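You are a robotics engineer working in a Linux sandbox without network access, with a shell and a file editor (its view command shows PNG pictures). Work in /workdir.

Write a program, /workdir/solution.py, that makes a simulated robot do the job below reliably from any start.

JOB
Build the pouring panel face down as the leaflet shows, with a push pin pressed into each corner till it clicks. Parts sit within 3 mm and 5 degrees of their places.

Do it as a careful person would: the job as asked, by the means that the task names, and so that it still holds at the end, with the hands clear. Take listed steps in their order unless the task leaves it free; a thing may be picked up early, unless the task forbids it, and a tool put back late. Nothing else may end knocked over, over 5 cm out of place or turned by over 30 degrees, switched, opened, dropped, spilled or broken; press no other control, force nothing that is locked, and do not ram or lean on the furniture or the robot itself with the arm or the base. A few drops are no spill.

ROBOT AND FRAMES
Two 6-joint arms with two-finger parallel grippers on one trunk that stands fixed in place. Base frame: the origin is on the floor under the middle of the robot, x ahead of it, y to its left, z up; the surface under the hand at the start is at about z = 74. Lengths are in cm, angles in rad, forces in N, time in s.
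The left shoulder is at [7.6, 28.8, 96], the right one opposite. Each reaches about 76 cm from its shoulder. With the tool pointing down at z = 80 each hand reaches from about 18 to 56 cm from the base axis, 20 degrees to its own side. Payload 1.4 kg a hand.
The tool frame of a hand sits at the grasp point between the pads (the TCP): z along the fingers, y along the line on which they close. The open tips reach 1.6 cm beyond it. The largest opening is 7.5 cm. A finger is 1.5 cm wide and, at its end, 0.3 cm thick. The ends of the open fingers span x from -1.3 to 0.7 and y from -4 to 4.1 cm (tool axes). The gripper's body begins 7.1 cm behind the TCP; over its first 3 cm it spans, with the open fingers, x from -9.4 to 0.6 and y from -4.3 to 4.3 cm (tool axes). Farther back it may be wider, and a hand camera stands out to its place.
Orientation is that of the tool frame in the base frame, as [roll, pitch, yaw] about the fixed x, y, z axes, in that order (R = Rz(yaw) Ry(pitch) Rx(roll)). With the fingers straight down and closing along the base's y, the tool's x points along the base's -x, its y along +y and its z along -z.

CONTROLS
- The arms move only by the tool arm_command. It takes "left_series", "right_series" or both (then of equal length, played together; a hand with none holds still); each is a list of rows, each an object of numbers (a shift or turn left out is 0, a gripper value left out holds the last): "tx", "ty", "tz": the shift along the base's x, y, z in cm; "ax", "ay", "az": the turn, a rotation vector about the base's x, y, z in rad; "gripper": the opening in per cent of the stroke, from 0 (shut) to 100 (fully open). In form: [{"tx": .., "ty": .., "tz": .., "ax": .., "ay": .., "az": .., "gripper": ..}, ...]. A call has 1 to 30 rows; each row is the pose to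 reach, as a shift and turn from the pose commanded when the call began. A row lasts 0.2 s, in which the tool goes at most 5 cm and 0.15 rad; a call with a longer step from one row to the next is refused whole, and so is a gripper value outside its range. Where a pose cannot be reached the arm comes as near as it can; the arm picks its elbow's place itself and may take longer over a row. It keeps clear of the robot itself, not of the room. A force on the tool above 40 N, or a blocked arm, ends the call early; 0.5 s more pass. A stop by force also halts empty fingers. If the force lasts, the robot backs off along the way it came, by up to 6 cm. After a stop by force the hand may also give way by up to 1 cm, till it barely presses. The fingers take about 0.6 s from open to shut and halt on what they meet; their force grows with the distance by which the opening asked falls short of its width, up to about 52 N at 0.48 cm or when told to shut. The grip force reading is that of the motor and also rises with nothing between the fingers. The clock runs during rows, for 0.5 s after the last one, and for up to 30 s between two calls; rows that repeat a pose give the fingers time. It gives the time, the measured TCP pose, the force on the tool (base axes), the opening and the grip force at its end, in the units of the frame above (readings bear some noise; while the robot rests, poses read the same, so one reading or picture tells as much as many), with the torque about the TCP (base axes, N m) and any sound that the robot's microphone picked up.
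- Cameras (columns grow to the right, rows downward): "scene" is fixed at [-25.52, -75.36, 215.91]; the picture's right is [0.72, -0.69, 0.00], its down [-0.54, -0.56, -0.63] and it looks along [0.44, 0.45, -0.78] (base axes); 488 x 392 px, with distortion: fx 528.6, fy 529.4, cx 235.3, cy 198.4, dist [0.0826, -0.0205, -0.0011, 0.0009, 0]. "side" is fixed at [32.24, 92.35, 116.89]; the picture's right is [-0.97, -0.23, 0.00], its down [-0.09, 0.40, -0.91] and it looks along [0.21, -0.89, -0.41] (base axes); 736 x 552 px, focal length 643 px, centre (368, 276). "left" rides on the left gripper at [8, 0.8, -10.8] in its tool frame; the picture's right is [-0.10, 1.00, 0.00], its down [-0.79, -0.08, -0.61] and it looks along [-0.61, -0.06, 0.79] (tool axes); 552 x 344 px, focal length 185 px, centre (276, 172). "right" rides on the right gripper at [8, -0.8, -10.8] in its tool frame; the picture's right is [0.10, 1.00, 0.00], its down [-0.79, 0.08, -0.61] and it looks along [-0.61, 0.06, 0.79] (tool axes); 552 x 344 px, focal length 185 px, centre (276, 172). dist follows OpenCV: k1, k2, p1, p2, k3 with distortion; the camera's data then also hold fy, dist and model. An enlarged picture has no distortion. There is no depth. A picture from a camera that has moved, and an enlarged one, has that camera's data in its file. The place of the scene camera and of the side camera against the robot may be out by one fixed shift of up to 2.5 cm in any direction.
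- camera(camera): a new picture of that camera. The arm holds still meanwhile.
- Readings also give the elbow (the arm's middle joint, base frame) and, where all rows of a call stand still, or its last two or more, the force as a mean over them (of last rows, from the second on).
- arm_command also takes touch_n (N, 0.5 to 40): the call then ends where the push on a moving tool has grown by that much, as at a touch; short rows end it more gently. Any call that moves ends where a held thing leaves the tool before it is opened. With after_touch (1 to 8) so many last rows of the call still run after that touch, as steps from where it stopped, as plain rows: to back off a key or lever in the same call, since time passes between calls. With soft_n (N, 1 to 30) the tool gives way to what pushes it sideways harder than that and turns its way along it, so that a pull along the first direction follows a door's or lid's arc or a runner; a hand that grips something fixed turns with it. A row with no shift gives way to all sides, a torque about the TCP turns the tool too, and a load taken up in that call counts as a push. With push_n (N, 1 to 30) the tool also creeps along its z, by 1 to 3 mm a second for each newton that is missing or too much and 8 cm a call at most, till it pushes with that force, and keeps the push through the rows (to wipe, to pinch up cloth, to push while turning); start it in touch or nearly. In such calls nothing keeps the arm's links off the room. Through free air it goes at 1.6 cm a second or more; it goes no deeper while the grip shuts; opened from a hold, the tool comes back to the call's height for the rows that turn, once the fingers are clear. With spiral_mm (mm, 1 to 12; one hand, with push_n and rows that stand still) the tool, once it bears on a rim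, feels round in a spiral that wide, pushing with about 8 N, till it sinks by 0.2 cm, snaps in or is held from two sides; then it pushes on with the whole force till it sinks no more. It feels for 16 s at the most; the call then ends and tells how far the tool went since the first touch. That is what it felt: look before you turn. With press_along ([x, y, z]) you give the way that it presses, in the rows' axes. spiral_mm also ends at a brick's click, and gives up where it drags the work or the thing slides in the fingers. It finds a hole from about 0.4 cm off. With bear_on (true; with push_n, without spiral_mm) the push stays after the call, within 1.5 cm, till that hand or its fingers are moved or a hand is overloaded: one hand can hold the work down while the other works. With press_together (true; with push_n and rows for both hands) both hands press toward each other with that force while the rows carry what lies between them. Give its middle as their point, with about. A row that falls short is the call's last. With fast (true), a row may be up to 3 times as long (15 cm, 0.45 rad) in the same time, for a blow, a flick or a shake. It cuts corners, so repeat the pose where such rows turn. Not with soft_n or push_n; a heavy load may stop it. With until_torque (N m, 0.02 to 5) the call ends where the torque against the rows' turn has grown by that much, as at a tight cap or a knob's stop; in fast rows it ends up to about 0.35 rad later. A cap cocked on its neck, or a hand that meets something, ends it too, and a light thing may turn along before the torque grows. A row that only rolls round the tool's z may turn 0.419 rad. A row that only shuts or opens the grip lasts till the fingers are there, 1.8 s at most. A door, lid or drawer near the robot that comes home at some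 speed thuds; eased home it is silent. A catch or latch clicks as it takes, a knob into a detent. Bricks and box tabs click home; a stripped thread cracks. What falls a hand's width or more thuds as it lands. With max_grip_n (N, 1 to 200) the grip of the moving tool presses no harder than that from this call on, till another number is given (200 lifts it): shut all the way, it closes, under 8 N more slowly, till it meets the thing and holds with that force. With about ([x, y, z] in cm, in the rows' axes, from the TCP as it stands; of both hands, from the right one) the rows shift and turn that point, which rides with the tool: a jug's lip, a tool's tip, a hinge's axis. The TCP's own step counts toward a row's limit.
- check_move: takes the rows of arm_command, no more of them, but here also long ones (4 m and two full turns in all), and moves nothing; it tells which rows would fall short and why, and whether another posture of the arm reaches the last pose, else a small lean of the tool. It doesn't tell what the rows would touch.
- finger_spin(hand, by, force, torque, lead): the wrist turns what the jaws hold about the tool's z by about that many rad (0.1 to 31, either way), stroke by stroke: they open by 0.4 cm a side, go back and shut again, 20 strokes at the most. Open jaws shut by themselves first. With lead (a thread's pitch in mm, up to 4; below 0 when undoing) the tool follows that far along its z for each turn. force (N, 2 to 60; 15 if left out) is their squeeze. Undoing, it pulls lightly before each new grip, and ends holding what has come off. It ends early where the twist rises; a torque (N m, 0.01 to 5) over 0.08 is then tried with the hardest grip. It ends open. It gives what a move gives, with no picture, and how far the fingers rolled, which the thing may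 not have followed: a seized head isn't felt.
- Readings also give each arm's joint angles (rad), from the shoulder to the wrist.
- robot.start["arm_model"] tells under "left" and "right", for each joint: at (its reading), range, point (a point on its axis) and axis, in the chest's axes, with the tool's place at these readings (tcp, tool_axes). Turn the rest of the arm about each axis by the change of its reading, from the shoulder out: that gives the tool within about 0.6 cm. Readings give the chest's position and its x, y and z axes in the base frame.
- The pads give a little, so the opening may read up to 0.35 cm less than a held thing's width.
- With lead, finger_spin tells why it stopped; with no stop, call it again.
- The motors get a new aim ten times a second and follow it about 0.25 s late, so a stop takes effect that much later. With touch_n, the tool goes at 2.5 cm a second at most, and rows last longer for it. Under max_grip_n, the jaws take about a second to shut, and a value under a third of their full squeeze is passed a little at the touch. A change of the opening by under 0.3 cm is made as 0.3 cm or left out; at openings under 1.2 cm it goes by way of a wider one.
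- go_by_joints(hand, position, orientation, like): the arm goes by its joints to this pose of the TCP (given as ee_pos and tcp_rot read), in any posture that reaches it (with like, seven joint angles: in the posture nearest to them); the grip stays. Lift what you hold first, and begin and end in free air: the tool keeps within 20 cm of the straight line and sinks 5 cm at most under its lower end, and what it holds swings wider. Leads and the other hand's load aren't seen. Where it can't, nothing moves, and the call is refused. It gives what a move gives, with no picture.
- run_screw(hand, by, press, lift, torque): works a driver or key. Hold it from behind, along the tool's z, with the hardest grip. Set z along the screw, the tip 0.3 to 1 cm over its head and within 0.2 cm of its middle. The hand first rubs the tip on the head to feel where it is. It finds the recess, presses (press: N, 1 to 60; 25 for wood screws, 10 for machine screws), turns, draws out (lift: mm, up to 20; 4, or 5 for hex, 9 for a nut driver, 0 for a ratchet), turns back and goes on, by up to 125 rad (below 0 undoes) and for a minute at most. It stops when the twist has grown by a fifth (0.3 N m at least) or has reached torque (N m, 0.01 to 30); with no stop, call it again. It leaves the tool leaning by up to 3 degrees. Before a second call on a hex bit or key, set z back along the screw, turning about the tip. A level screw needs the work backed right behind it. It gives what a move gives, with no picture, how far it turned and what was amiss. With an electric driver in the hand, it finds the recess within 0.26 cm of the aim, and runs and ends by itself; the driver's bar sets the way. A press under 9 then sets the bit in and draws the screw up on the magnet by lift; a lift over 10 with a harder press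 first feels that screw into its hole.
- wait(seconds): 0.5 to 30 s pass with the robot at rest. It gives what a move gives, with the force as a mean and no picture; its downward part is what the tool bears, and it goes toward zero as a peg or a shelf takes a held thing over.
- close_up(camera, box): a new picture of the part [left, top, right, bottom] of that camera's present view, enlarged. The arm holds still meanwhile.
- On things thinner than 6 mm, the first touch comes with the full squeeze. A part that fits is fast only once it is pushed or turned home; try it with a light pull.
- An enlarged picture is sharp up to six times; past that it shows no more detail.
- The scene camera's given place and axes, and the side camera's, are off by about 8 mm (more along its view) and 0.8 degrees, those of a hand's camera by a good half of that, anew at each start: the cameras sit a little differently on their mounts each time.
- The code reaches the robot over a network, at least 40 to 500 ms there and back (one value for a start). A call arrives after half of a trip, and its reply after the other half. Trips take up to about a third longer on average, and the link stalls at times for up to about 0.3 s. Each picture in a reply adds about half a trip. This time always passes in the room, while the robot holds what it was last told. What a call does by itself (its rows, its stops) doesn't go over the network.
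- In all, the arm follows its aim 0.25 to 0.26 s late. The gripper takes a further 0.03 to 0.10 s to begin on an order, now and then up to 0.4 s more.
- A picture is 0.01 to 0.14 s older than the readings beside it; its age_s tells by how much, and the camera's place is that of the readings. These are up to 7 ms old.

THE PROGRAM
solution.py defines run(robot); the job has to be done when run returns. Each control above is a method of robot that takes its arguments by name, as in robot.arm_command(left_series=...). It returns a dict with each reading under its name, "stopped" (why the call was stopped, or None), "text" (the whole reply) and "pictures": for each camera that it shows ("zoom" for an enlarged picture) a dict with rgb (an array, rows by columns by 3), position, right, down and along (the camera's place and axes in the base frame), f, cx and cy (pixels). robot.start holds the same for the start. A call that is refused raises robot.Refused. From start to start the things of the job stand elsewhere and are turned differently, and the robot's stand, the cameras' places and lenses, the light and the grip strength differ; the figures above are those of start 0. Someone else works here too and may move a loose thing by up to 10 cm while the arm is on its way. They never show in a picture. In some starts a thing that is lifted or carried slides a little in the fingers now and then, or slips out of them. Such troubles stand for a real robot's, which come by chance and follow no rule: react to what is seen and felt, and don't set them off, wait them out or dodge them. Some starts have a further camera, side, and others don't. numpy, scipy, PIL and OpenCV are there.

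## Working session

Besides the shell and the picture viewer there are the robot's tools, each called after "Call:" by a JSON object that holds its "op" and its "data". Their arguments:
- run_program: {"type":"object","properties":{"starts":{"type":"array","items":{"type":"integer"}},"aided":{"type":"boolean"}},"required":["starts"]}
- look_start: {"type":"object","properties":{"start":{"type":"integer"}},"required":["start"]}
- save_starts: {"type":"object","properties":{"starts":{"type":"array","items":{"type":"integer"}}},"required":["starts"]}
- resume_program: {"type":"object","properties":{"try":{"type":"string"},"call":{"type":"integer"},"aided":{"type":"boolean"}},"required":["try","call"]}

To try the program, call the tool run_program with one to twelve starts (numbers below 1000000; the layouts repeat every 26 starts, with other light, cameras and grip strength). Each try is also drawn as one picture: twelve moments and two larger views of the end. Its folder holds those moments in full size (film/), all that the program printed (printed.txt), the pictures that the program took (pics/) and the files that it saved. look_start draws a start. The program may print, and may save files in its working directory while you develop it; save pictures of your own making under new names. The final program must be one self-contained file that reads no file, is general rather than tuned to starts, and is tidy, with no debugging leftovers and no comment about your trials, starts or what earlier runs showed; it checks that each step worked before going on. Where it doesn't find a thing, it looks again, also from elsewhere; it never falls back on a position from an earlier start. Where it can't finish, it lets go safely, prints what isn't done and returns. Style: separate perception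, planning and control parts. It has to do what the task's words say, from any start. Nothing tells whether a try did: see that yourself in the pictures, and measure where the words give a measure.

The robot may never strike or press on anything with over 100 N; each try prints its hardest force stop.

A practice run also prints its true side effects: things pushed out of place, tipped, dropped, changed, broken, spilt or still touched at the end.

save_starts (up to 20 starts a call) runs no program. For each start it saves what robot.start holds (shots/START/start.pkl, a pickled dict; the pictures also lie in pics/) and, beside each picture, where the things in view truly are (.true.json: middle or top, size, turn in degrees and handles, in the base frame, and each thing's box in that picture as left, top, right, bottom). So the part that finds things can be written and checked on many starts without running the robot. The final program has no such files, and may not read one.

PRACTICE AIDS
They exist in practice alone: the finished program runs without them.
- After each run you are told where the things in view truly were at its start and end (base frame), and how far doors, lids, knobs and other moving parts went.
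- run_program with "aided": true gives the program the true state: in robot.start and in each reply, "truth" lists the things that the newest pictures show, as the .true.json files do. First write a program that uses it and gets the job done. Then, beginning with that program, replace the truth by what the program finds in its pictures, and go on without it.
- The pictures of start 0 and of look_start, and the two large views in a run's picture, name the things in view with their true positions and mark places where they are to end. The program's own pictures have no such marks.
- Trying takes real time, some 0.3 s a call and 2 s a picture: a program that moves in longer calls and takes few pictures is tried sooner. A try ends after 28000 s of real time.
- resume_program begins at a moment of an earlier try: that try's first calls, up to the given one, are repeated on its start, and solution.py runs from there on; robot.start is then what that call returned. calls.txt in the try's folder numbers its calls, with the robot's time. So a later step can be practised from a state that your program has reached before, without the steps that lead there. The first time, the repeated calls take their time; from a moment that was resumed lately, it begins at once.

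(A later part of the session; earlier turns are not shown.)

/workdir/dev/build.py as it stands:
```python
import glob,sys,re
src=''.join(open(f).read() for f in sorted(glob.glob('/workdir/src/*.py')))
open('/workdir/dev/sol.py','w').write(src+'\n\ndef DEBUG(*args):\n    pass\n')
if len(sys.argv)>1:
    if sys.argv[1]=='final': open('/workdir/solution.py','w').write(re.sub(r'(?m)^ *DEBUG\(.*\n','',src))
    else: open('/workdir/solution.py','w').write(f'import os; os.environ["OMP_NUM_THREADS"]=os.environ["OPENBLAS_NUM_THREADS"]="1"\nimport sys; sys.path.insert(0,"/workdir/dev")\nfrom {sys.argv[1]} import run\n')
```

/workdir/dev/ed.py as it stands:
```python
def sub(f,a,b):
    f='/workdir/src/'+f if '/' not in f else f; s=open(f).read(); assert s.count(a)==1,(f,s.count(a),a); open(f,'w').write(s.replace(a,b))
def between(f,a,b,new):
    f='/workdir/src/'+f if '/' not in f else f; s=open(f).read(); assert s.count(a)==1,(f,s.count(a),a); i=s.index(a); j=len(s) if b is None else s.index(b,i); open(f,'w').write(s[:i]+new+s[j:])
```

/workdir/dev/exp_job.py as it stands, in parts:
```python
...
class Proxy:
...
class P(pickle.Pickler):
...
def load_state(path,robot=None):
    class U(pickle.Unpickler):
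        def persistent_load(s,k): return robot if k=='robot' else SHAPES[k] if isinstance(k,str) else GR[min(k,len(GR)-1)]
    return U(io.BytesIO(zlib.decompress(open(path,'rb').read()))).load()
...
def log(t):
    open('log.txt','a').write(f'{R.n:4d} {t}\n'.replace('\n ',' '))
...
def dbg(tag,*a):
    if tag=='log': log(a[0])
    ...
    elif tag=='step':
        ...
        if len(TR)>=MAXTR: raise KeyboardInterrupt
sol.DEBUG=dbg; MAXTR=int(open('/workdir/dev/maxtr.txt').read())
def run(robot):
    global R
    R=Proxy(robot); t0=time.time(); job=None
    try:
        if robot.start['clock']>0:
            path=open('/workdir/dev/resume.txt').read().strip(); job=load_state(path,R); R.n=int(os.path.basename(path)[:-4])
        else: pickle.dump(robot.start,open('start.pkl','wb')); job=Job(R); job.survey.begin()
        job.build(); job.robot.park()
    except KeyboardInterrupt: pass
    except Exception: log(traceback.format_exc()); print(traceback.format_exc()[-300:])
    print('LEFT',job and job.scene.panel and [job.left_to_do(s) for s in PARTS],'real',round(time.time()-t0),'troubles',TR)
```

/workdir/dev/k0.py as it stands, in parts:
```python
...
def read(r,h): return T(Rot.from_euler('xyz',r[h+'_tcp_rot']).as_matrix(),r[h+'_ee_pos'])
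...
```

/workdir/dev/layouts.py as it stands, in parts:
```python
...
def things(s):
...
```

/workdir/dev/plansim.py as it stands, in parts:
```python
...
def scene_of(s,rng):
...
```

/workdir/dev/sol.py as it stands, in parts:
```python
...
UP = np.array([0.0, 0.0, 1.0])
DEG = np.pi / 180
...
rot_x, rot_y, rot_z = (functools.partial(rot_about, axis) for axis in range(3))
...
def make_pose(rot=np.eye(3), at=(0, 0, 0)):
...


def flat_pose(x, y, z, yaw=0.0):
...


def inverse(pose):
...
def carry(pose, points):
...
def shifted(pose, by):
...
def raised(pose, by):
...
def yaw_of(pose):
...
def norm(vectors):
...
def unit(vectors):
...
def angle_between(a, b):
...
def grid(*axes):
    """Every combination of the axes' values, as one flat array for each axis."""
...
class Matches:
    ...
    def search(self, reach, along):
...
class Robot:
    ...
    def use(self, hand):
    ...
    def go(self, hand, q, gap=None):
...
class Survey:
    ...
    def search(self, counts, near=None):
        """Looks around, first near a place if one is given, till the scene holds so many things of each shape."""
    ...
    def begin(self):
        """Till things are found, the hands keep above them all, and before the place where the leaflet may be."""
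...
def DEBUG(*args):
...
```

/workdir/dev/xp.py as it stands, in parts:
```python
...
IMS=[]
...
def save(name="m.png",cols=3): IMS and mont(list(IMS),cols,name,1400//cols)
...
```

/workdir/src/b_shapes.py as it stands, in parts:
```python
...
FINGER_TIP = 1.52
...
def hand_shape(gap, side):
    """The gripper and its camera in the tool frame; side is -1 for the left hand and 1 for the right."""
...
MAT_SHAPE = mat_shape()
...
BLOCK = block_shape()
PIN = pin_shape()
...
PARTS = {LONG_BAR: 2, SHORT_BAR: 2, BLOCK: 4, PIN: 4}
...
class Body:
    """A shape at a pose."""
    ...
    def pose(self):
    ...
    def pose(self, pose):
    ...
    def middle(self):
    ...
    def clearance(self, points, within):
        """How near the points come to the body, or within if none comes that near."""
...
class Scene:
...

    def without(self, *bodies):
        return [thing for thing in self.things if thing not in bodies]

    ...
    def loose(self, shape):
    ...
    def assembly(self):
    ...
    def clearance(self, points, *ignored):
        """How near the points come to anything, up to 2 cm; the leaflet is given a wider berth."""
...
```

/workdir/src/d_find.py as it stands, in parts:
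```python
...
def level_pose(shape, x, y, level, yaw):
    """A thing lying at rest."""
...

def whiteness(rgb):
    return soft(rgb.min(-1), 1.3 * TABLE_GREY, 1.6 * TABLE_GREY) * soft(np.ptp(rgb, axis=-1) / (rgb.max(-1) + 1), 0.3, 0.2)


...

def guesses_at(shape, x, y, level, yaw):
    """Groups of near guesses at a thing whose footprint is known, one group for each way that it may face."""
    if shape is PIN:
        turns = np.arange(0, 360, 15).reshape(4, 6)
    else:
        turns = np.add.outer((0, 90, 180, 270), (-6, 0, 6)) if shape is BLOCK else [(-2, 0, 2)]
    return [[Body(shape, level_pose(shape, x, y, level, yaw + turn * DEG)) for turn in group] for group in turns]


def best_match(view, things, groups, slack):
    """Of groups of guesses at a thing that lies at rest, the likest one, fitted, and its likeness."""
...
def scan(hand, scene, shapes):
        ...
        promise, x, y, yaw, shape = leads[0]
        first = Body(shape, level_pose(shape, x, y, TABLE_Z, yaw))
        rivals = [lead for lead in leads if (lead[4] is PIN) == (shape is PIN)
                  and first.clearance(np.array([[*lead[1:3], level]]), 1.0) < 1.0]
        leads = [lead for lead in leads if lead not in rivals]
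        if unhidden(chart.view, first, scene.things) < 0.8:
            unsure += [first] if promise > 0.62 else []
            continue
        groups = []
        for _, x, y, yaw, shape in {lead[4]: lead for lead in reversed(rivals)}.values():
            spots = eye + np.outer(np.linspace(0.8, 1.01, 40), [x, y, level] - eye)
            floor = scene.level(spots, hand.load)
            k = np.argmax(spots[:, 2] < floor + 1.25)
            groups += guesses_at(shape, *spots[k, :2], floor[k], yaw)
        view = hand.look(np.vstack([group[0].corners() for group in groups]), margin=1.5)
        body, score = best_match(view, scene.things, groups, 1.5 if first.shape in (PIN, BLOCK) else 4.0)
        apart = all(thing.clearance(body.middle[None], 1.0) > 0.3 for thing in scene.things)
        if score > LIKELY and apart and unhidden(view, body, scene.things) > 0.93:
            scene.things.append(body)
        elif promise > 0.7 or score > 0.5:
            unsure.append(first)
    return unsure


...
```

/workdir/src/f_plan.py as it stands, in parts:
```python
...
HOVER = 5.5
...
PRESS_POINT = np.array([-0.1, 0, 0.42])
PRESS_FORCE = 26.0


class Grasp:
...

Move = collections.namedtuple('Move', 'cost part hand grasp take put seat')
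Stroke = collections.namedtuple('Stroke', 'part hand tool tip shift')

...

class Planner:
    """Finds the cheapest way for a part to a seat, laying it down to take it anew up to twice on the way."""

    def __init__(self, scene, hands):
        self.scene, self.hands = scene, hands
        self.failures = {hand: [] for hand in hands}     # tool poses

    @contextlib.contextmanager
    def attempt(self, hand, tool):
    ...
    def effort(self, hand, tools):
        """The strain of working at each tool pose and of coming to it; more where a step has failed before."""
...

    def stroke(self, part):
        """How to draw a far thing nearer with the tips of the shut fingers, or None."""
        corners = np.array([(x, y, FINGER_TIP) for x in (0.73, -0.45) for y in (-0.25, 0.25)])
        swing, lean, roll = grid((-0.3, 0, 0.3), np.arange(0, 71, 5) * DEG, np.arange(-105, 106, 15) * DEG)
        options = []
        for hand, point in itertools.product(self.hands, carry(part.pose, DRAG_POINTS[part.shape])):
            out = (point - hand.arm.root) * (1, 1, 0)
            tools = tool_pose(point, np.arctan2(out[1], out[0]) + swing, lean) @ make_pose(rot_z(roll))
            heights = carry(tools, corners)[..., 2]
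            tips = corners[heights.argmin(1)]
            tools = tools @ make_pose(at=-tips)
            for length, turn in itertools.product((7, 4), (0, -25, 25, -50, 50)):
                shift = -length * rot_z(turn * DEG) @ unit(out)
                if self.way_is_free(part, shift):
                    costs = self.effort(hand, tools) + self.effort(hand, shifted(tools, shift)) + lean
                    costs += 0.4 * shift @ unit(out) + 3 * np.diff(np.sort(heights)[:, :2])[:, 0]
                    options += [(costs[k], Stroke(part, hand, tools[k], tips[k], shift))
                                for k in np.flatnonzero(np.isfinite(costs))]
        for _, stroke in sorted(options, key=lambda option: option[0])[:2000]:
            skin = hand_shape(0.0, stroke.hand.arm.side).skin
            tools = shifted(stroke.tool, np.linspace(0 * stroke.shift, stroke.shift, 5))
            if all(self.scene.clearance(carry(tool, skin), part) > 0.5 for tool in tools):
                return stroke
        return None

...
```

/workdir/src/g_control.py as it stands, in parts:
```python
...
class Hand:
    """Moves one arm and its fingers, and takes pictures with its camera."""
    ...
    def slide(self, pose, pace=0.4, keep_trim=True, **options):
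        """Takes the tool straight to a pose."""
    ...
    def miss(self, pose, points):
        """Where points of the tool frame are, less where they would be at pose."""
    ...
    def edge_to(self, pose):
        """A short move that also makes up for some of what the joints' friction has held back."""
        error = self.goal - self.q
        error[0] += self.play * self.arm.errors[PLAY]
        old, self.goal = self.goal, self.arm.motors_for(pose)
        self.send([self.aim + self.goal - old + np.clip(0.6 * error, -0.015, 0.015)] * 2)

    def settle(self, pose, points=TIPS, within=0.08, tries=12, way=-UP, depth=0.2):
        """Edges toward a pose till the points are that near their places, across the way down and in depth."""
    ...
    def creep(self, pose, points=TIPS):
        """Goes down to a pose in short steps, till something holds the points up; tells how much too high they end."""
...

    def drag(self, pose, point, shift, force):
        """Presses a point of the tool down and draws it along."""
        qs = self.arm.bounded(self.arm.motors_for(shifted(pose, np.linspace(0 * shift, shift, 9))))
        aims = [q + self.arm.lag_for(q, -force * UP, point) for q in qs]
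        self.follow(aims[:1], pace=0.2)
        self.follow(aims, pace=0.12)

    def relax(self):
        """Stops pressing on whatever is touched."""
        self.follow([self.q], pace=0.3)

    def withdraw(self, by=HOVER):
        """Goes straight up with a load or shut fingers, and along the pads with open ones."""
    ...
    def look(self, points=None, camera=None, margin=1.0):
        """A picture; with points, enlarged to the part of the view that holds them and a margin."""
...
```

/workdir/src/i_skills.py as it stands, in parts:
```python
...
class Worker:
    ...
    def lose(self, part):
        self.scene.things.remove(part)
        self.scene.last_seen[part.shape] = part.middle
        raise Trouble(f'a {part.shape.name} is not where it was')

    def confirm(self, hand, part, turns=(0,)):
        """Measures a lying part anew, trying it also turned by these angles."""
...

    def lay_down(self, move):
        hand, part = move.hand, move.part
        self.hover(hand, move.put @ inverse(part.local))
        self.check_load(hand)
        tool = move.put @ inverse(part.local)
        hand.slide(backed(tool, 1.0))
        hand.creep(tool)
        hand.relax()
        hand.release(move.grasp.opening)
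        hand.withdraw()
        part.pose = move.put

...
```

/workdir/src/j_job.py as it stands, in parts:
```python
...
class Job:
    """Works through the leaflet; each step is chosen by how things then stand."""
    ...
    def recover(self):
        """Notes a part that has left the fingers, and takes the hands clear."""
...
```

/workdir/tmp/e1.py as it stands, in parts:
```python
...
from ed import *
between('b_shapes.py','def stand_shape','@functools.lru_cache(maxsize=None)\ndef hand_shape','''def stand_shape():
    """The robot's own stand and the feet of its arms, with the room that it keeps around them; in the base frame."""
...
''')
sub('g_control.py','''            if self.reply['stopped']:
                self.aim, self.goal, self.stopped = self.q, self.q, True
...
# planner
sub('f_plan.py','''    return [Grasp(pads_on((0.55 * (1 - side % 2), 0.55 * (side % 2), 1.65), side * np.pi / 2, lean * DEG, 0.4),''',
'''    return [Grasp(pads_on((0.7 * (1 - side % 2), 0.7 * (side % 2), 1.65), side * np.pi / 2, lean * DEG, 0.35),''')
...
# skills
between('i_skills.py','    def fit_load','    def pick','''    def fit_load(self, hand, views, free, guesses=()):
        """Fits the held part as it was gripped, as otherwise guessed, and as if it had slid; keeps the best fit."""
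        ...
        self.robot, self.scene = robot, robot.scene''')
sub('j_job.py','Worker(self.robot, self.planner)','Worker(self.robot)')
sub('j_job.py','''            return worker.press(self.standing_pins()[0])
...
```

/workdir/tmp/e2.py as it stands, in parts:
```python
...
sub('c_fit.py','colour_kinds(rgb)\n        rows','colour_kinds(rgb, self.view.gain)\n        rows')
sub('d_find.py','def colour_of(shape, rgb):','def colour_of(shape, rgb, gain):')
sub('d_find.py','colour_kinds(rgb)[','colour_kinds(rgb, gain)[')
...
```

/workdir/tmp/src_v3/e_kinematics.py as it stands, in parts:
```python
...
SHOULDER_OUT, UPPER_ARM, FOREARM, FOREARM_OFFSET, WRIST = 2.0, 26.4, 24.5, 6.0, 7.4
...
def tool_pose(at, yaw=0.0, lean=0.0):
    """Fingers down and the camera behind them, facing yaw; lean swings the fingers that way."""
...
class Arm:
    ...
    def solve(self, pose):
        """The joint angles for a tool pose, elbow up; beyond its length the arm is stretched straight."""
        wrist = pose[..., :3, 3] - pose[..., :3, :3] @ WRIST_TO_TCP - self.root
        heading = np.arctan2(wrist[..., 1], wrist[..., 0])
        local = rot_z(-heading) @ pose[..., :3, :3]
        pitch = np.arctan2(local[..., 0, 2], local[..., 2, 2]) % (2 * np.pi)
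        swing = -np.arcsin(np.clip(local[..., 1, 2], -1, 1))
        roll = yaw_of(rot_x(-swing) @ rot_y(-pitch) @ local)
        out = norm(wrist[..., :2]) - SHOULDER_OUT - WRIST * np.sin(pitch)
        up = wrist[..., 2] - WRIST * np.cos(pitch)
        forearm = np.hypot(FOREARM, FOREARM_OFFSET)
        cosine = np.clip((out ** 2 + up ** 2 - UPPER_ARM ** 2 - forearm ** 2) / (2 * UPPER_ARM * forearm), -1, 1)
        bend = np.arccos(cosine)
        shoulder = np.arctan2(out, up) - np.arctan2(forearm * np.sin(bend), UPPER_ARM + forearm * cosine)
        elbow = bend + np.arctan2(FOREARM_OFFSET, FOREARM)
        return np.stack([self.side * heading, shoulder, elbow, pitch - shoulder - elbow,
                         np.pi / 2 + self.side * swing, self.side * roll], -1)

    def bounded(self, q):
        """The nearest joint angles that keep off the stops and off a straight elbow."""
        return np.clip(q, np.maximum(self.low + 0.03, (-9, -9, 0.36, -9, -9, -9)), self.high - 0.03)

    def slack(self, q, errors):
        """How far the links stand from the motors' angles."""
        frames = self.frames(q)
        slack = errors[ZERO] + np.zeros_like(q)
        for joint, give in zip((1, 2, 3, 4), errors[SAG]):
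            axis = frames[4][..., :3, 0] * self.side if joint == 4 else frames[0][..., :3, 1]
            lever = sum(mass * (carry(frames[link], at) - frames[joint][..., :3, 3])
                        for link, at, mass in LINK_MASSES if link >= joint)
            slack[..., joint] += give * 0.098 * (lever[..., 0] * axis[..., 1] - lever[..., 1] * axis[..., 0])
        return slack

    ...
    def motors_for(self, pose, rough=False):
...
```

```bash
cd /workdir; export OMP_NUM_THREADS=1 OPENBLAS_NUM_THREADS=1; cat > tmp/e3.py <<'E'
import sys; sys.path.insert(0,'/workdir/dev')
from ed import *
sub('e_kinematics.py','''elbow up; beyond its length the arm is stretched straight."""''','''elbow up; beyond its length the arm is stretched nearly straight."""''')
sub('e_kinematics.py','(2 * UPPER_ARM * forearm), -1, 1)','(2 * UPPER_ARM * forearm), -1, 0.994)')
between('e_kinematics.py','    def bounded','    def slack','''    def bounded(self, q):
        """The nearest joint angles that keep off the stops."""
        return np.clip(q, self.low + 0.03, self.high - 0.03)

''')
sub('g_control.py','old, self.goal = self.goal, self.arm.motors_for(pose)','old, self.goal = self.goal, self.arm.bounded(self.arm.motors_for(pose))')
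between('g_control.py','    def drag(','    def relax','')
between('f_plan.py',"Stroke = collections","class Planner","""Stroke = collections.namedtuple('Stroke', 'part hand tool shift')
RAKE_POINT = np.array([0.14, 0, FINGER_TIP])


""")
between('f_plan.py','    def stroke(',None,'''    def stroke(self, part, lengths):
        """How to rake a part to a better place with the backs of the shut fingers, or None."""
        scene, options = self.scene, []
        moved = scene.assembly() if part.base is scene.panel else [part]
        others = [thing for thing in scene.without(*moved) if thing.shape is not MAT_SHAPE or len(moved) == 1]
        skin = np.vstack([carry(thing.pose, thing.shape.skin[::3]) for thing in moved])
        square = yaw_of(part.pose[:, 1:]) + np.arange(4) * np.pi / 2
        for yaw, turn, length in itertools.product(square, (0, -0.4, 0.4), lengths):
            shift = length * rot_z(yaw + turn)[:, 0]
            rooms = [min(thing.clearance(skin + share * shift, 3.0) for thing in others) for share in np.arange(7) / 5]
            if min(rooms) < min(rooms[0], 0.6) - 0.1:
                continue
            for hand in self.hands:
                far = [max(norm((place - hand.arm.root)[:2]), 40 if len(moved) > 1 else 58) for place in (part.middle, part.middle + shift)]
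                gain = far[0] - far[1] + 0.7 * (rooms[5] - rooms[0])
                tools, bites = rake_poses(hand.arm, part, unit(shift))
                costs = self.effort(hand, tools) + self.effort(hand, shifted(tools, shift))
                costs += 2 * abs(turn) - 0.5 * gain - 2.5 * bites + 1.5 * angle_between(tools[:, :3, 2], -UP)
                options += [(costs[k], Stroke(part, hand, tools[k], shift))
                            for k in np.flatnonzero(np.isfinite(costs) & (bites > 0.25)) if gain > 0.5]
        for _, stroke in sorted(options, key=lambda option: option[0])[:3000]:
            skin = hand_shape(0.0, stroke.hand.arm.side).skin
            tools = shifted(stroke.tool, np.linspace(0 * stroke.shift, stroke.shift, 5))
            if all(scene.clearance(carry(tool, skin), part) > 0.45 for tool in tools):
                return stroke
        return None
''')
sub('f_plan.py','''Move = collections.namedtuple''','''def rake_poses(arm, part, way):
    """Tool poses with the shut fingers as low as they get behind a part, and how far below its top that is."""
    skin = carry(part.pose, part.shape.skin)
    back = ((part.middle - skin) @ way).max()
    beyond, lean, swing = grid(back + np.arange(-1.2, 3.1, 0.4), np.arange(5, 66, 5) * DEG, (-0.35, 0, 0.35))
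    places = part.middle - np.outer(beyond, way)
    yaw = np.arctan2(*(places - arm.root).T[1::-1]) + swing
    along, across, height = np.moveaxis(carry(inverse(flat_pose(*places[:, :2].T, 0, yaw)), skin), -1, 0)
    under = (np.abs(across) < 0.8 - 0.3 * along) & (along < 0.5)
    lowest = np.where(under, height + np.minimum(along + 0.2, 0) / np.tan(lean)[:, None], 0).max(1)
    places[:, 2] = np.maximum(lowest + 0.3, skin[:, 2].min() + 0.8)
    bites = np.minimum(skin[:, 2].max() - places[:, 2], 1.4)
    tools = [tool_pose(places, yaw, lean) @ make_pose(rot_z(roll * DEG)) @ make_pose(at=-RAKE_POINT) for roll in (-95, 95)]
    return np.vstack(tools), np.tile(bites, 2)


Move = collections.namedtuple''')
sub('f_plan.py',"RAKE_POINT = np.array([0.14, 0, FINGER_TIP])\n","")
sub('f_plan.py',"PRESS_FORCE = 26.0\n","PRESS_FORCE = 26.0\nRAKE_POINT = np.array([0.14, 0, FINGER_TIP])\n")
between('i_skills.py','    def drag(','    def lay_down','''    def rake(self, stroke):
        """Draws a part along; a loose one has to be found anew afterwards."""
        hand, part, tip = stroke.hand, stroke.part, RAKE_POINT[None]
        self.robot.use(hand)
        self.robot.go(hand, hand.arm.motors_for(raised(stroke.tool, HOVER)), 0.0)
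        before = part.middle
        if part.base is None:
            self.confirm(hand, part)
        tool = shifted(stroke.tool, part.middle - before)
        hand.slide(raised(tool, 2.2))
        hand.settle(raised(tool, 2.2), tip, within=0.2, tries=4, depth=0.4)
        hand.creep(tool, tip)
        DEBUG('stage', self, stroke, 'touch')
        hand.creep(shifted(tool, stroke.shift), tip)
        DEBUG('stage', self, stroke, 'drawn')
        moved = part.base or part
        moved.pose = shifted(moved.pose, stroke.shift * 0.85)
        hand.slide(shifted(hand.arm.tool(hand.goal), 2 * UP - 0.5 * unit(stroke.shift)))
        hand.withdraw(3.5)
        DEBUG('stage', self, stroke, 'up')
        if moved is part:
            self.scene.forget(part)

''')
sub('i_skills.py','''        self.scene.things.remove(part)
        self.scene.last_seen[part.shape] = part.middle
''','''        self.scene.forget(part)
''')
sub('j_job.py','''                self.scene.things.remove(part)
                self.scene.last_seen[part.shape] = part.middle
''','''                self.scene.forget(part)
''')
sub('b_shapes.py','''    def without(self''','''    def forget(self, part):
        self.things.remove(part)
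        self.last_seen[part.shape] = part.middle

    def without(self''')
# tipped blocks
sub('d_find.py','''    return [[Body(shape, level_pose(shape, x, y, level, yaw + turn * DEG)) for turn in group] for group in turns]
''','''    return [[Body(shape, level_pose(shape, x, y, level, yaw + turn * DEG) @ rest) for turn in group] for group in turns]
''')
sub('d_find.py','def guesses_at(shape, x, y, level, yaw):','def guesses_at(shape, x, y, level, yaw, rest):')
sub('d_find.py','''        groups = []
''','''        groups, odd = [], []
''')
sub('d_find.py','''            groups += guesses_at(shape, *spots[k, :2], floor[k], yaw)
''','''            groups += guesses_at(shape, *spots[k, :2], floor[k], yaw, np.eye(4))
            odd += [group for rest in ODD_RESTS.get(shape, ()) for group in guesses_at(shape, *spots[k, :2], floor[k], yaw, rest)]
''')
sub('d_find.py','''        body, score = best_match(view, scene.things, groups, 1.5 if first.shape in (PIN, BLOCK) else 4.0)
''','''        slack = 1.5 if first.shape in (PIN, BLOCK) else 4.0
        body, score = best_match(view, scene.things, groups, slack)
        if score < 0.8 and odd and scene.last_seen:
            body, score = max((body, score), best_match(view, scene.things, odd, slack), key=lambda pair: pair[1])
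''')
sub('d_find.py','''def whiteness(''','''def tipped_block(rot):
    """A block that rests on an inner edge of its foot and an edge of its plate."""
    corner = np.array([-0.35, -0.35, 0])
    return make_pose(rot, 0.1 * corner) @ make_pose(at=-corner)


ODD_RESTS = {BLOCK: [tipped_block(rot_y(-29.7 * DEG)), tipped_block(rot_x(29.7 * DEG))]}


def whiteness(''')
E
python3 tmp/e3.py; cat > dev/exp_drag.py <<'E'
from exp_job import *
import exp_job
def stage(w,st,tag):
    h=st.hand; log(f'  {tag} miss {h.miss(st.tool,RAKE_POINT).round(2)} F {h.reply[h.name+"_force"]}')
    v=h.look(carry(h.pose,[RAKE_POINT]),margin=9); im=cv2.resize(np.uint8(np.clip(v.image*v.gain,0,255))[...,::-1].copy(),(552,344)); cv2.putText(im,f'{exp_job.R.n} {tag}',(4,16),0,.5,(0,255,255),1); IMS.append(im)
def d2(tag,*a):
    if tag=='stage': stage(*a)
    else: dbg(tag,*a)
sol.DEBUG=d2
def run(robot):
    R=exp_job.R=Proxy(robot)
    if robot.start['clock']>0:
        path=open('/workdir/dev/resume.txt').read().strip(); job=load_state(path,R); R.n=int(os.path.basename(path)[:-4])
    else: job=Job(R); job.survey.begin()
    dbg('step',job); sc=job.scene
    far=lambda p:min(norm((p.middle-h.arm.root)[:2]) for h in job.robot.hands)
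    for it in range(5):
        try:
            p=max([p for s in PARTS for p in sc.loose(s)],key=far)
            if far(p)<62: break
            st=job.planner.stroke(p,(8,5,3)); b=p.middle; out=unit((b-st.hand.arm.root)*[1,1,0]); ax=lambda p:np.degrees(angle_between(p.pose[:3,2 if p.shape is PIN else 0]*[1,1,0],out)).round()
            print(p.shape.name[:4],b.round(1),'r',far(p).round(1),'axis',ax(p),'shift',st.shift[:2].round(1),'lean',np.degrees(angle_between(st.tool[:3,2],-UP)).round(),'tip',(carry(st.tool,RAKE_POINT)-b).round(1),'call',R.n,end=' ')
            try: job.worker.rake(st)
            except Trouble as t: print('  ',t); job.recover()
            old=set(sc.things); job.survey.search({p.shape:PARTS[p.shape]},b+st.shift/2); p=([t for t in sc.things if t not in old]+[p])[0]
            print('   moved',(p.middle-b).round(1),'axis',ax(p),'up',p.pose[2,2].round(2))
        except Exception: print(traceback.format_exc()[-200:]); break
    save('m.png',3)
E
python3 dev/build.py exp_drag; cat > /workdir/tmp/t.py <<'E'
import sys; sys.path.insert(0,'/workdir/dev')
from plansim import *
for s in (0,12,14,17,19,20):
    sc=scene_of(s,np.random.default_rng(s)); H=[Hand(F,n) for n in('right','left')]; P=Planner(sc,H)
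    far=lambda p:min(norm((p.middle-h.arm.root)[:2]) for h in H)
    for p in sorted([p for s in PARTS for p in sc.loose(s)],key=lambda p:-far(p))[:3]:
        t0=time.time(); st=P.stroke(p,(8,5,3))
        print(s,p.shape.name,p.middle.round(),far(p).round(1),st and (st.hand.name,st.shift.round(1),int(np.degrees(angle_between(st.tool[:3,2],-UP))),(carry(st.tool,RAKE_POINT)-p.middle).round(1)),round(time.time()-t0,1))
E
python3 tmp/t.py
```

```text
0 push pin [ 80. -24.  75.] 74.7 ('right', array([-2. , -7.7,  0. ]), 65, array([0.5, 2.1, 0.6])) 0.7
0 corner block [64. -7. 75.] 62.0 ('left', array([3.1, 7.4, 0. ]), 40, array([-1.6, -3.7, -0.2])) 0.2
0 push pin [ 62. -37.  75.] 56.0 ('right', array([-4.8, -1.4,  0. ]), 14, array([ 2.9,  0.8, -0.4])) 0.5
12 push pin [ 77. -17.  75.] 72.6 ('right', array([-7.6,  2.5,  0. ]), 59, array([ 3.1, -1. ,  0. ])) 0.6
12 push pin [68.  2. 75.] 68.2 ('left', array([-4.4,  6.7,  0. ]), 45, array([ 1.8, -2.6, -0.1])) 0.4
12 push pin [65. -8. 75.] 63.0 ('right', array([-4.7, -1.7,  0. ]), 35, array([ 3.2,  1.1, -0.4])) 0.5
14 corner block [ 77. -14.  75.] 73.0 None 0.6
14 push pin [ 73. -26.  75.] 66.8 ('right', array([-4.5,  2.2,  0. ]), 45, array([ 3.4, -1.7, -0.2])) 0.5
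14 push pin [ 65. -10.  75.] 61.9 ('right', array([-3. , -0.4,  0. ]), 29, array([ 3. ,  0.4, -0.3])) 0.4
17 push pin [ 79. -30.  75.] 73.2 ('right', array([-0.8, -4.9,  0. ]), 54, array([ 0.4,  2.5, -0. ])) 0.7
17 corner block [ 75. -43.  75.] 70.6 ('right', array([-4.6, -6.6,  0. ]), 50, array([ 2.6,  3.7, -0.1])) 0.5
17 push pin [67. -5. 75.] 65.7 ('left', array([2.9, 7.5, 0. ]), 45, array([-0.9, -2.3, -0.1])) 0.3
19 push pin [ 76. -11.  75.] 72.8 ('right', array([-1.6, -7.8,  0. ]), 54, array([0.3, 1.7, 0.4])) 0.6
19 corner block [73.  3. 75.] 72.3 ('left', array([-1.5,  7.9,  0. ]), 59, array([ 0.8, -4. ,  0.6])) 0.3
19 corner block [66. 55. 75.] 65.0 ('left', array([-6.6, -4.6,  0. ]), 39, array([ 3.3,  2.3, -0.2])) 0.4
20 corner block [ 77. -25.  75.] 70.9 ('right', array([-1.1,  2.8,  0. ]), 49, array([ 1.6, -3.9, -0.1])) 0.8
20 push pin [67. 13. 75.] 63.3 ('left', array([2.5, 7.6, 0. ]), 25, array([-1. , -3.2, -0.4])) 0.3
20 push pin [ 59. -42.  75.] 54.0 None 0.9
```

```bash
cd /workdir; export OMP_NUM_THREADS=1 OPENBLAS_NUM_THREADS=1; cat > tmp/e4.py <<'E'
import sys; sys.path.insert(0,'/workdir/dev')
from ed import *
between('f_plan.py','def rake_poses','Move = collections','''def rake_poses(arm, part, way):
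    """Tool poses with the shut fingers as low as they get behind a part, and what each costs."""
    skin = carry(part.pose, part.shape.skin[::2])
    side = np.cross(UP, way)
    beyond, aside, lean, swing = grid(np.arange(-1.2, 3.1, 0.4), (0, -0.5, 0.5), np.arange(5, 66, 5) * DEG, (-0.3, 0, 0.3))
    back, wide = ((part.middle - skin) @ np.c_[way, side]).max(0)
    places = part.middle - np.outer(back + beyond, way) + np.outer(wide * aside, side)
    yaw = np.arctan2(*(places - arm.root).T[1::-1]) + swing
    along, across, height = np.moveaxis(carry(inverse(flat_pose(*places[:, :2].T, 0, yaw)), skin), -1, 0)
    under = (np.abs(across) < 0.8 - 0.3 * along) & (along < 0.4)
    lowest = np.where(under, height + np.minimum(along + 0.2, 0) / np.tan(lean)[:, None], 0).max(1)
    places[:, 2] = np.maximum(lowest + 0.25, skin[:, 2].min() + 0.8)
    bite = np.minimum(skin[:, 2].max() - places[:, 2], 1.4)
    cost = np.where(bite > 0.25, 1.5 * lean - 2.5 * bite + 3 * np.abs(aside) + 0.1 * beyond, np.inf)
    tools = [tool_pose(places, yaw, lean) @ make_pose(rot_z(roll * DEG)) @ make_pose(at=-RAKE_POINT) for roll in (-100, 100)]
    return np.vstack(tools), np.tile(cost, 2)


''')
between('f_plan.py','                tools, bites =','        for _, stroke in','''                if gain > 0.5:
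                    tools, costs = rake_poses(hand.arm, part, unit(shift))
                    costs += self.effort(hand, tools) + self.effort(hand, shifted(tools, shift)) + 2 * abs(turn) - 0.6 * gain
                    options += [(costs[k], Stroke(part, hand, tools[k], shift)) for k in np.flatnonzero(np.isfinite(costs))]
''')
E
python3 tmp/e4.py;python3 dev/build.py exp_drag; python3 tmp/t.py
```

```text
0 push pin [ 80. -24.  75.] 74.7 ('right', array([-2. , -7.7,  0. ]), 59, array([0.5, 2.1, 0.5])) 0.8
0 corner block [64. -7. 75.] 62.0 ('left', array([3.1, 7.4, 0. ]), 40, array([-1.6, -3.7, -0.2])) 0.1
0 push pin [ 62. -37.  75.] 56.0 ('right', array([-4.8, -1.4,  0. ]), 14, array([ 2.9,  0.8, -0.4])) 0.6
12 push pin [ 77. -17.  75.] 72.6 ('right', array([-7.6,  2.5,  0. ]), 59, array([ 2.3, -0.7,  0.4])) 0.7
12 push pin [68.  2. 75.] 68.2 ('left', array([-4.4,  6.7,  0. ]), 45, array([ 1.8, -2.6, -0.2])) 0.6
12 push pin [65. -8. 75.] 63.0 ('right', array([-4.7, -1.7,  0. ]), 29, array([ 2.8,  1. , -0.1])) 0.6
14 corner block [ 77. -14.  75.] 73.0 None 1.8
14 push pin [ 73. -26.  75.] 66.8 ('right', array([-4.5,  2.2,  0. ]), 45, array([ 3.4, -1.7, -0.2])) 0.5
14 push pin [ 65. -10.  75.] 61.9 ('right', array([-3. , -0.4,  0. ]), 29, array([ 2.9,  0.4, -0.2])) 0.4
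17 push pin [ 79. -30.  75.] 73.2 ('right', array([-6.6, -4.6,  0. ]), 49, array([0.1, 1.5, 0.5])) 0.9
17 corner block [ 75. -43.  75.] 70.6 ('right', array([-4.6, -6.6,  0. ]), 50, array([ 2.6,  3.7, -0.2])) 0.3
17 push pin [67. -5. 75.] 65.7 ('left', array([2.9, 7.5, 0. ]), 44, array([-0.9, -2.2, -0.4])) 0.2
19 push pin [ 76. -11.  75.] 72.8 ('right', array([-1.6, -7.8,  0. ]), 49, array([-0.8,  1.8,  0. ])) 0.5
19 corner block [73.  3. 75.] 72.3 ('left', array([-1.5,  7.9,  0. ]), 49, array([-0.9, -3.5, -0. ])) 0.4
19 corner block [66. 55. 75.] 65.0 ('left', array([-6.6, -4.6,  0. ]), 39, array([ 3.3,  2.3, -0.2])) 0.5
20 corner block [ 77. -25.  75.] 70.9 ('right', array([-3.2, -7.3,  0. ]), 45, array([-0.2,  4.1, -0.2])) 0.6
20 push pin [67. 13. 75.] 63.3 ('left', array([2.5, 7.6, 0. ]), 25, array([-0.5, -1.5, -0.4])) 0.2
20 push pin [ 59. -42.  75.] 54.0 None 0.3
```

Call:
{"op": "run_program", "data": {"starts": [0,12,14,17,19,20]}}

```text
start 0: the program ran to its end; ended at 429 s after 303 calls; force stops 0; side effects: none; picture: runs/036_start0/film.png
truly, at the start (base frame, cm): long bar middle [48.2, 25.6, 75.0], turned -2.0 degrees; short bar middle [46.8, -15.7, 75.0], turned -10.0 degrees; long bar middle [31.2, 22.4, 75.0], turned -84.0 degrees; short bar middle [42.4, -22.8, 75.0], turned 173.0 degrees; corner block middle [40.2, 48.9, 74.9], turned -85.0 degrees; corner block middle [48.1, 35.8, 74.9], turned 115.0 degrees; corner block middle [40.4, -34.1, 74.9], turned 173.0 degrees; corner block middle [63.6, -6.9, 74.9], turned -136.0 degrees; blue push pin middle [80.3, -24.5, 75.2], turned 36.0 degrees; blue push pin middle [49.7, -37.0, 75.2], turned -102.0 degrees; blue push pin middle [62.1, -37.1, 75.2], turned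 -127.0 degrees; blue push pin middle [50.1, -29.1, 75.2], turned -92.0 degrees; birch panel middle [47.0, 7.0, 75.9], turned -90.0 degrees
truly, at the end (base frame, cm): long bar middle [48.2, 25.6, 75.0], turned -2.0 degrees; short bar middle [46.8, -15.7, 75.0], turned -10.0 degrees; long bar middle [31.2, 22.4, 75.0], turned -84.0 degrees; short bar middle [42.4, -22.8, 75.0], turned 173.0 degrees; corner block middle [40.2, 48.9, 74.9], turned -85.0 degrees; corner block middle [48.1, 35.8, 74.9], turned 115.0 degrees; corner block middle [40.4, -34.1, 74.9], turned 173.0 degrees; corner block middle [63.6, -6.9, 74.9], turned -136.0 degrees; blue push pin middle [67.5, -21.5, 75.2], turned -173.0 degrees; blue push pin middle [49.7, -37.0, 75.2], turned -102.0 degrees; blue push pin middle [62.1, -37.1, 75.2], turned -127.0 degrees; blue push pin middle [50.1, -29.1, 75.2], turned -92.0 degrees; birch panel middle [47.0, 7.0, 75.9], turned -90.0 degrees
push [ 79.7 -25.6  75.2] r 73.8 axis 41.0 shift [-6.3  4.9] lean 60.0 tip [ 1.1 -0.8  0.8] call 80    moved [-0.6  0.5 -0.1] axis 40.0 up -0.09
push [ 79.1 -25.1  75.1] r 73.2 axis 41.0 shift [-7.8  1.9] lean 55.0 tip [ 0.9 -0.2  0.8] call 123    moved [-2.9 -0.4  0.1] axis 118.0 up -0.1
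push [ 76.1 -25.4  75.2] r 70.3 axis 118.0 shift [-7.3  3.3] lean 50.0 tip [ 1.8 -0.8  0.6] call 171    moved [-2.8  1.8 -0.1] axis 110.0 up -0.08
push [ 73.3 -23.6  75.1] r 67.6 axis 112.0 shift [-4.8  1.4] lean 45.0 tip [ 2.7 -0.8 -0.3] call 223    moved [-3.1  1.  -0.2] axis 103.0 up -0.08
push [ 70.2 -22.6  75. ] r 64.6 axis 105.0 shift [-5.   0.7] lean 40.0 tip [ 2.  -0.3 -0.2] call 266    moved [-3.6  0.3  0.2] axis 85.0 up -0.09

start 12: the program ran to its end; ended at 250 s after 130 calls; force stops 0; side effects: none; picture: runs/036_start12/film.png
truly, at the start (base frame, cm): long bar middle [59.2, 52.2, 75.0], turned 3.0 degrees; short bar middle [42.0, -2.3, 75.0], turned 19.0 degrees; long bar middle [45.6, 43.5, 75.0], turned -4.0 degrees; short bar middle [56.1, -33.9, 75.0], turned -150.0 degrees; corner block middle [47.1, 36.3, 74.9], turned 170.0 degrees; corner block middle [45.6, 66.3, 74.9], turned -144.0 degrees; corner block middle [50.8, -11.6, 74.9], turned 170.0 degrees; corner block middle [49.0, -21.7, 74.9], turned 134.0 degrees; blue push pin middle [68.0, 2.3, 75.2], turned -166.0 degrees; blue push pin middle [65.6, -8.0, 75.2], turned 1.0 degrees; blue push pin middle [31.9, -18.0, 75.2], turned -165.0 degrees; blue push pin middle [77.6, -16.7, 75.2], turned -40.0 degrees; birch panel middle [47.0, 17.0, 75.9], turned -90.0 degrees
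truly, at the end (base frame, cm): long bar middle [59.2, 52.2, 75.0], turned 3.0 degrees; short bar middle [42.0, -2.3, 75.0], turned 19.0 degrees; long bar middle [45.6, 43.5, 75.0], turned -4.0 degrees; short bar middle [56.1, -33.9, 75.0], turned -150.0 degrees; corner block middle [47.1, 36.3, 74.9], turned 170.0 degrees; corner block middle [45.6, 66.3, 74.9], turned -144.0 degrees; corner block middle [50.8, -11.6, 74.9], turned 170.0 degrees; corner block middle [49.0, -21.7, 74.9], turned 134.0 degrees; blue push pin middle [68.0, 2.3, 75.2], turned -166.0 degrees; blue push pin middle [65.6, -8.0, 75.2], turned 1.0 degrees; blue push pin middle [31.9, -18.0, 75.2], turned -165.0 degrees; blue push pin middle [82.0, -19.6, 75.2], turned 151.0 degrees
push [ 77.8 -17.9  75.2] r 72.9 axis 22.0 shift [-6.8 -4.2] lean 55.0 tip [0.8 0.5 0.9] call 79    moved [ 4.3 -2.9  0. ] axis 126.0 up -0.08
gle_between(p.pose[:3,2 if p.shape is PIN else 0]*[1,1,0],out)).round()
                                                              ^^^^^^^
AttributeError: 'NoneType' object has no attribute 'hand'

start 14: the program ran to its end; ended at 475 s after 263 calls; force stops 0; side effects: none; picture: runs/036_start14/film.png
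truly, at the start (base frame, cm): long bar middle [50.1, 27.7, 75.0], turned -1.0 degrees; short bar middle [44.7, -13.5, 75.0], turned -2.0 degrees; long bar middle [50.7, 34.5, 75.0], turned 7.0 degrees; short bar middle [42.6, -18.8, 75.0], turned -5.0 degrees; corner block middle [33.8, 44.5, 74.9], turned -125.0 degrees; corner block middle [48.2, 48.3, 74.9], turned -136.0 degrees; corner block middle [41.3, -29.2, 74.9], turned -93.0 degrees; corner block middle [77.2, -13.9, 74.9], turned 55.0 degrees; blue push pin middle [73.2, -26.2, 75.2], turned -5.0 degrees; blue push pin middle [54.3, -41.6, 75.2], turned -110.0 degrees; blue push pin middle [52.1, -25.9, 75.2], turned -36.0 degrees; blue push pin middle [65.2, -10.5, 75.2], turned -131.0 degrees; birch panel middle [47.0, 7.0, 75.9], turned -90.0 degrees
truly, at the end (base frame, cm): long bar middle [50.1, 27.7, 75.0], turned -1.0 degrees; short bar middle [44.7, -13.5, 75.0], turned -2.0 degrees; long bar middle [50.7, 34.5, 75.0], turned 7.0 degrees; short bar middle [42.6, -18.8, 75.0], turned -5.0 degrees; corner block middle [33.8, 44.5, 74.9], turned -125.0 degrees; corner block middle [48.2, 48.3, 74.9], turned -136.0 degrees; corner block middle [41.3, -29.2, 74.9], turned -93.0 degrees; corner block middle [77.2, -13.9, 74.9], turned 55.0 degrees; blue push pin middle [66.1, -22.8, 75.2], turned -37.0 degrees; blue push pin middle [54.3, -41.6, 75.2], turned -110.0 degrees; blue push pin middle [52.1, -25.9, 75.2], turned -36.0 degrees; blue push pin middle [61.2, -11.4, 75.2], turned -127.0 degrees; birch panel middle [47.0, 7.0, 75.9], turned -90.0 degrees
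push [ 74.1 -26.7  75.2] r 68.2 axis 65.0 shift [-4.6  1.9] lean 45.0 tip [ 2.2 -0.9 -0.3] call 161    moved [-1.9  0.8 -0. ] axis 60.0 up -0.09
push [ 72.2 -25.8  75.2] r 66.3 axis 60.0 shift [-4.5  2.3] lean 35.0 tip [ 1.4 -0.7  0. ] call 197    moved [-5.2  2.6  0. ] axis 48.0 up -0.09
push [ 66.3 -11.   75.2] r 63.2 axis 138.0 shift [-3.   0.1] lean 30.0 tip [ 2.4 -0.1 -0.2] call 232    moved [-4.2 -0.8  0. ] axis 142.0 up -0.08

start 17: the program ran to its end; ended at 281 s after 160 calls; force stops 0; side effects: none; picture: runs/036_start17/film.png
truly, at the start (base frame, cm): long bar middle [46.5, 21.6, 75.0], turned 168.0 degrees; short bar middle [44.5, -17.4, 75.0], turned -3.0 degrees; long bar middle [59.1, 29.5, 75.0], turned 6.0 degrees; short bar middle [50.9, -28.3, 75.0], turned -14.0 degrees; corner block middle [42.9, 47.8, 74.9], turned -74.0 degrees; corner block middle [55.5, 37.2, 74.9], turned -11.0 degrees; corner block middle [75.4, -42.9, 74.9], turned 78.0 degrees; corner block middle [54.8, -41.7, 74.9], turned -15.0 degrees; blue push pin middle [67.3, -5.2, 75.2], turned -16.0 degrees; blue push pin middle [36.3, -23.1, 75.2], turned 118.0 degrees; blue push pin middle [42.9, -38.1, 75.2], turned -144.0 degrees; blue push pin middle [78.7, -30.1, 75.2], turned 154.0 degrees; birch panel middle [52.0, 2.0, 75.9], turned -90.0 degrees
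truly, at the end (base frame, cm): long bar middle [46.5, 21.6, 75.0], turned 168.0 degrees; short bar middle [44.5, -17.4, 75.0], turned -3.0 degrees; long bar middle [59.1, 29.5, 75.0], turned 6.0 degrees; short bar middle [50.9, -28.3, 75.0], turned -14.0 degrees; corner block middle [42.9, 47.8, 74.9], turned -74.0 degrees; corner block middle [55.5, 37.2, 74.9], turned -11.0 degrees; corner block middle [75.4, -42.9, 74.9], turned 78.0 degrees; corner block middle [54.8, -41.7, 74.9], turned -15.0 degrees; blue push pin middle [67.3, -5.2, 75.2], turned -16.0 degrees; blue push pin middle [36.3, -23.1, 75.2], turned 118.0 degrees; blue push pin middle [42.9, -38.1, 75.2], turned -144.0 degrees; blue push pin middle [80.1, -29.2, 75.2], turned -18.0 degrees; birch panel middle [52.0, 2.0, 75.9], turned -90.0 degrees; panel leaflet middle [89.5, 6.2, 87.3], turned -92.0 degrees
push [ 79.6 -30.6  75.1] r 73.6 axis 81.0 shift [-4.9  0.8] lean 50.0 tip [0.2 1.1 0.9] call 81    moved [ 0.2 -0.1 -0. ] axis 82.0 up -0.06
push [ 79.8 -30.7  75.1] r 73.8 axis 82.0 shift [-2.   7.7] lean 50.0 tip [-0.4 -1.7  0.5] call 115    moved [1.5 0.9 0.1] axis 67.0 up -0.09
gle_between(p.pose[:3,2 if p.shape is PIN else 0]*[1,1,0],out)).round()
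                                                              ^^^^^^^
AttributeError: 'NoneType' object has no attribute 'hand'

start 19: the program ran to its end; ended at 322 s after 216 calls; force stops 0; side effects: none; picture: runs/036_start19/film.png
truly, at the start (base frame, cm): long bar middle [59.3, 36.0, 75.0], turned 10.0 degrees; short bar middle [50.3, -5.2, 75.0], turned -7.0 degrees; long bar middle [56.0, 45.0, 75.0], turned -4.0 degrees; short bar middle [37.0, -21.6, 75.0], turned 93.0 degrees; corner block middle [65.8, 55.4, 74.9], turned 35.0 degrees; corner block middle [43.5, 65.1, 74.9], turned 112.0 degrees; corner block middle [44.2, -14.4, 74.9], turned 171.0 degrees; corner block middle [73.0, 2.7, 74.9], turned 168.0 degrees; blue push pin middle [75.6, -10.5, 75.2], turned -73.0 degrees; blue push pin middle [47.2, -22.4, 75.2], turned -80.0 degrees; blue push pin middle [51.6, -30.3, 75.2], turned -70.0 degrees; blue push pin middle [56.9, -16.3, 75.2], turned -21.0 degrees; birch panel middle [52.0, 17.0, 75.9], turned -90.0 degrees
truly, at the end (base frame, cm): long bar middle [59.3, 36.0, 75.0], turned 10.0 degrees; short bar middle [50.3, -5.2, 75.0], turned -7.0 degrees; long bar middle [56.0, 45.0, 75.0], turned -4.0 degrees; short bar middle [37.0, -21.6, 75.0], turned 93.0 degrees; corner block middle [65.8, 55.4, 74.9], turned 35.0 degrees; corner block middle [43.5, 65.1, 74.9], turned 112.0 degrees; corner block middle [44.2, -14.4, 74.9], turned 171.0 degrees; corner block middle [72.4, 11.0, 74.9], turned 159.0 degrees; blue push pin middle [75.6, -10.5, 75.2], turned -73.0 degrees; blue push pin middle [47.2, -22.4, 75.2], turned -80.0 degrees; blue push pin middle [51.6, -30.3, 75.2], turned -70.0 degrees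; blue push pin middle [56.9, -16.3, 75.2], turned -21.0 degrees; birch panel middle [52.0, 17.0, 75.9], turned -90.0 degrees
push [ 77.8 -10.5  75.1] r 74.4 axis 162.0 shift [-2.8  4.2] lean 55.0 tip [-0.9 -0.6  0.9] call 84    moved [-0.2 -0.   0.1] axis 162.0 up -0.07
corn [75.2  2.8 75.1] r 74.3 axis 10.0 shift [-1.6  7.8] lean 55.0 tip [ 0.9 -4.4 -0.1] call 122    moved [-0.7  8.4 -0. ] axis 1.0 up 1.0
push [ 77.7 -10.5  75.2] r 74.3 axis 162.0 shift [-1.7  2.5] lean 50.0 tip [ 0.  -1.9  0.2] call 169    the right arm does not get where it should
   moved [0. 0. 0.] axis 162.0 up -0.07
push [ 77.7 -10.5  75.2] r 74.3 axis 162.0 shift [-1.7  2.5] lean 50.0 tip [ 0.  -1.9  0.2] call 174    a push pin is not where it was
   moved [-0.1  0.   0. ] axis 162.0 up -0.08
push [ 77.6 -10.5  75.2] r 74.2 axis 162.0 shift [-1.7  2.5] lean 50.0 tip [ 0.  -1.9  0.2] call 197    a push pin is not where it was
   moved [-0.  0. -0.] axis 162.0 up -0.08

start 20: the program ran to its end; ended at 415 s after 251 calls; force stops 0; side effects: none; picture: runs/036_start20/film.png
truly, at the start (base frame, cm): long bar middle [47.6, 28.4, 75.0], turned -9.0 degrees; short bar middle [47.3, -13.9, 75.0], turned 1.0 degrees; long bar middle [58.4, 36.6, 75.0], turned 175.0 degrees; short bar middle [50.6, -19.4, 75.0], turned 5.0 degrees; corner block middle [53.9, 51.7, 74.9], turned 38.0 degrees; corner block middle [44.5, 47.5, 74.9], turned 25.0 degrees; corner block middle [39.0, -26.5, 74.9], turned 88.0 degrees; corner block middle [76.8, -25.3, 74.9], turned 89.0 degrees; blue push pin middle [55.9, -28.1, 75.2], turned -103.0 degrees; blue push pin middle [66.6, 13.4, 75.2], turned 1.0 degrees; blue push pin middle [59.0, -41.7, 75.2], turned -51.0 degrees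; blue push pin middle [42.0, -37.5, 75.2], turned -137.0 degrees
truly, at the end (base frame, cm): long bar middle [47.6, 28.4, 75.0], turned -9.0 degrees; short bar middle [47.3, -13.9, 75.0], turned 1.0 degrees; long bar middle [58.4, 36.6, 75.0], turned 175.0 degrees; short bar middle [50.6, -19.4, 75.0], turned 5.0 degrees; corner block middle [53.9, 51.7, 74.9], turned 38.0 degrees; corner block middle [44.5, 47.5, 74.9], turned 25.0 degrees; corner block middle [39.0, -26.5, 74.9], turned 88.0 degrees; corner block middle [77.8, -31.8, 74.9], turned 155.0 degrees; blue push pin middle [55.9, -28.1, 75.2], turned -103.0 degrees; blue push pin middle [66.6, 13.4, 75.2], turned 1.0 degrees; blue push pin middle [59.0, -41.7, 75.2], turned -51.0 degrees; blue push pin middle [42.0, -37.5, 75.2], turned -137.0 degrees; panel leaflet middle [80.0, 3.9, 87.3], turned -91.0 degrees
corn [ 78.1 -25.5  75.1] r 72.2 axis 94.0 shift [-3.2 -7.3] lean 45.0 tip [-0.4  3.7 -0.2] call 89    moved [ 1.1 -1.7 -0.1] axis 39.0 up 1.0
corn [ 79.2 -27.2  75. ] r 73.3 axis 38.0 shift [-1.8 -7.8] lean 45.0 tip [-1.2  3.2 -0.2] call 143    moved [-0.9 -4.7  0. ] axis 27.0 up 0.87
corn [ 78.4 -32.   75.1] r 72.4 axis 23.0 shift [-3.4 -7.3] lean 50.0 tip [0.7 1.5 0.2] call 198    moved [ 0.5 -0.1 -0.1] axis 23.0 up 0.87
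corn [ 78.9 -32.1  75. ] r 72.9 axis 23.0 shift [-3.3 -7.3] lean 50.0 tip [-0.4  2.4  0.1] call 222    moved [ 0.2 -0.   0. ] axis 23.0 up 0.87
corn [ 79.1 -32.1  75. ] r 73.1 axis 23.0 shift [-3.4 -7.2] lean 50.0 tip [0.7 1.5 0.2] call 247    the right arm does not get where it should
   moved [0. 0. 0.] axis 23.0 up 0.87
```

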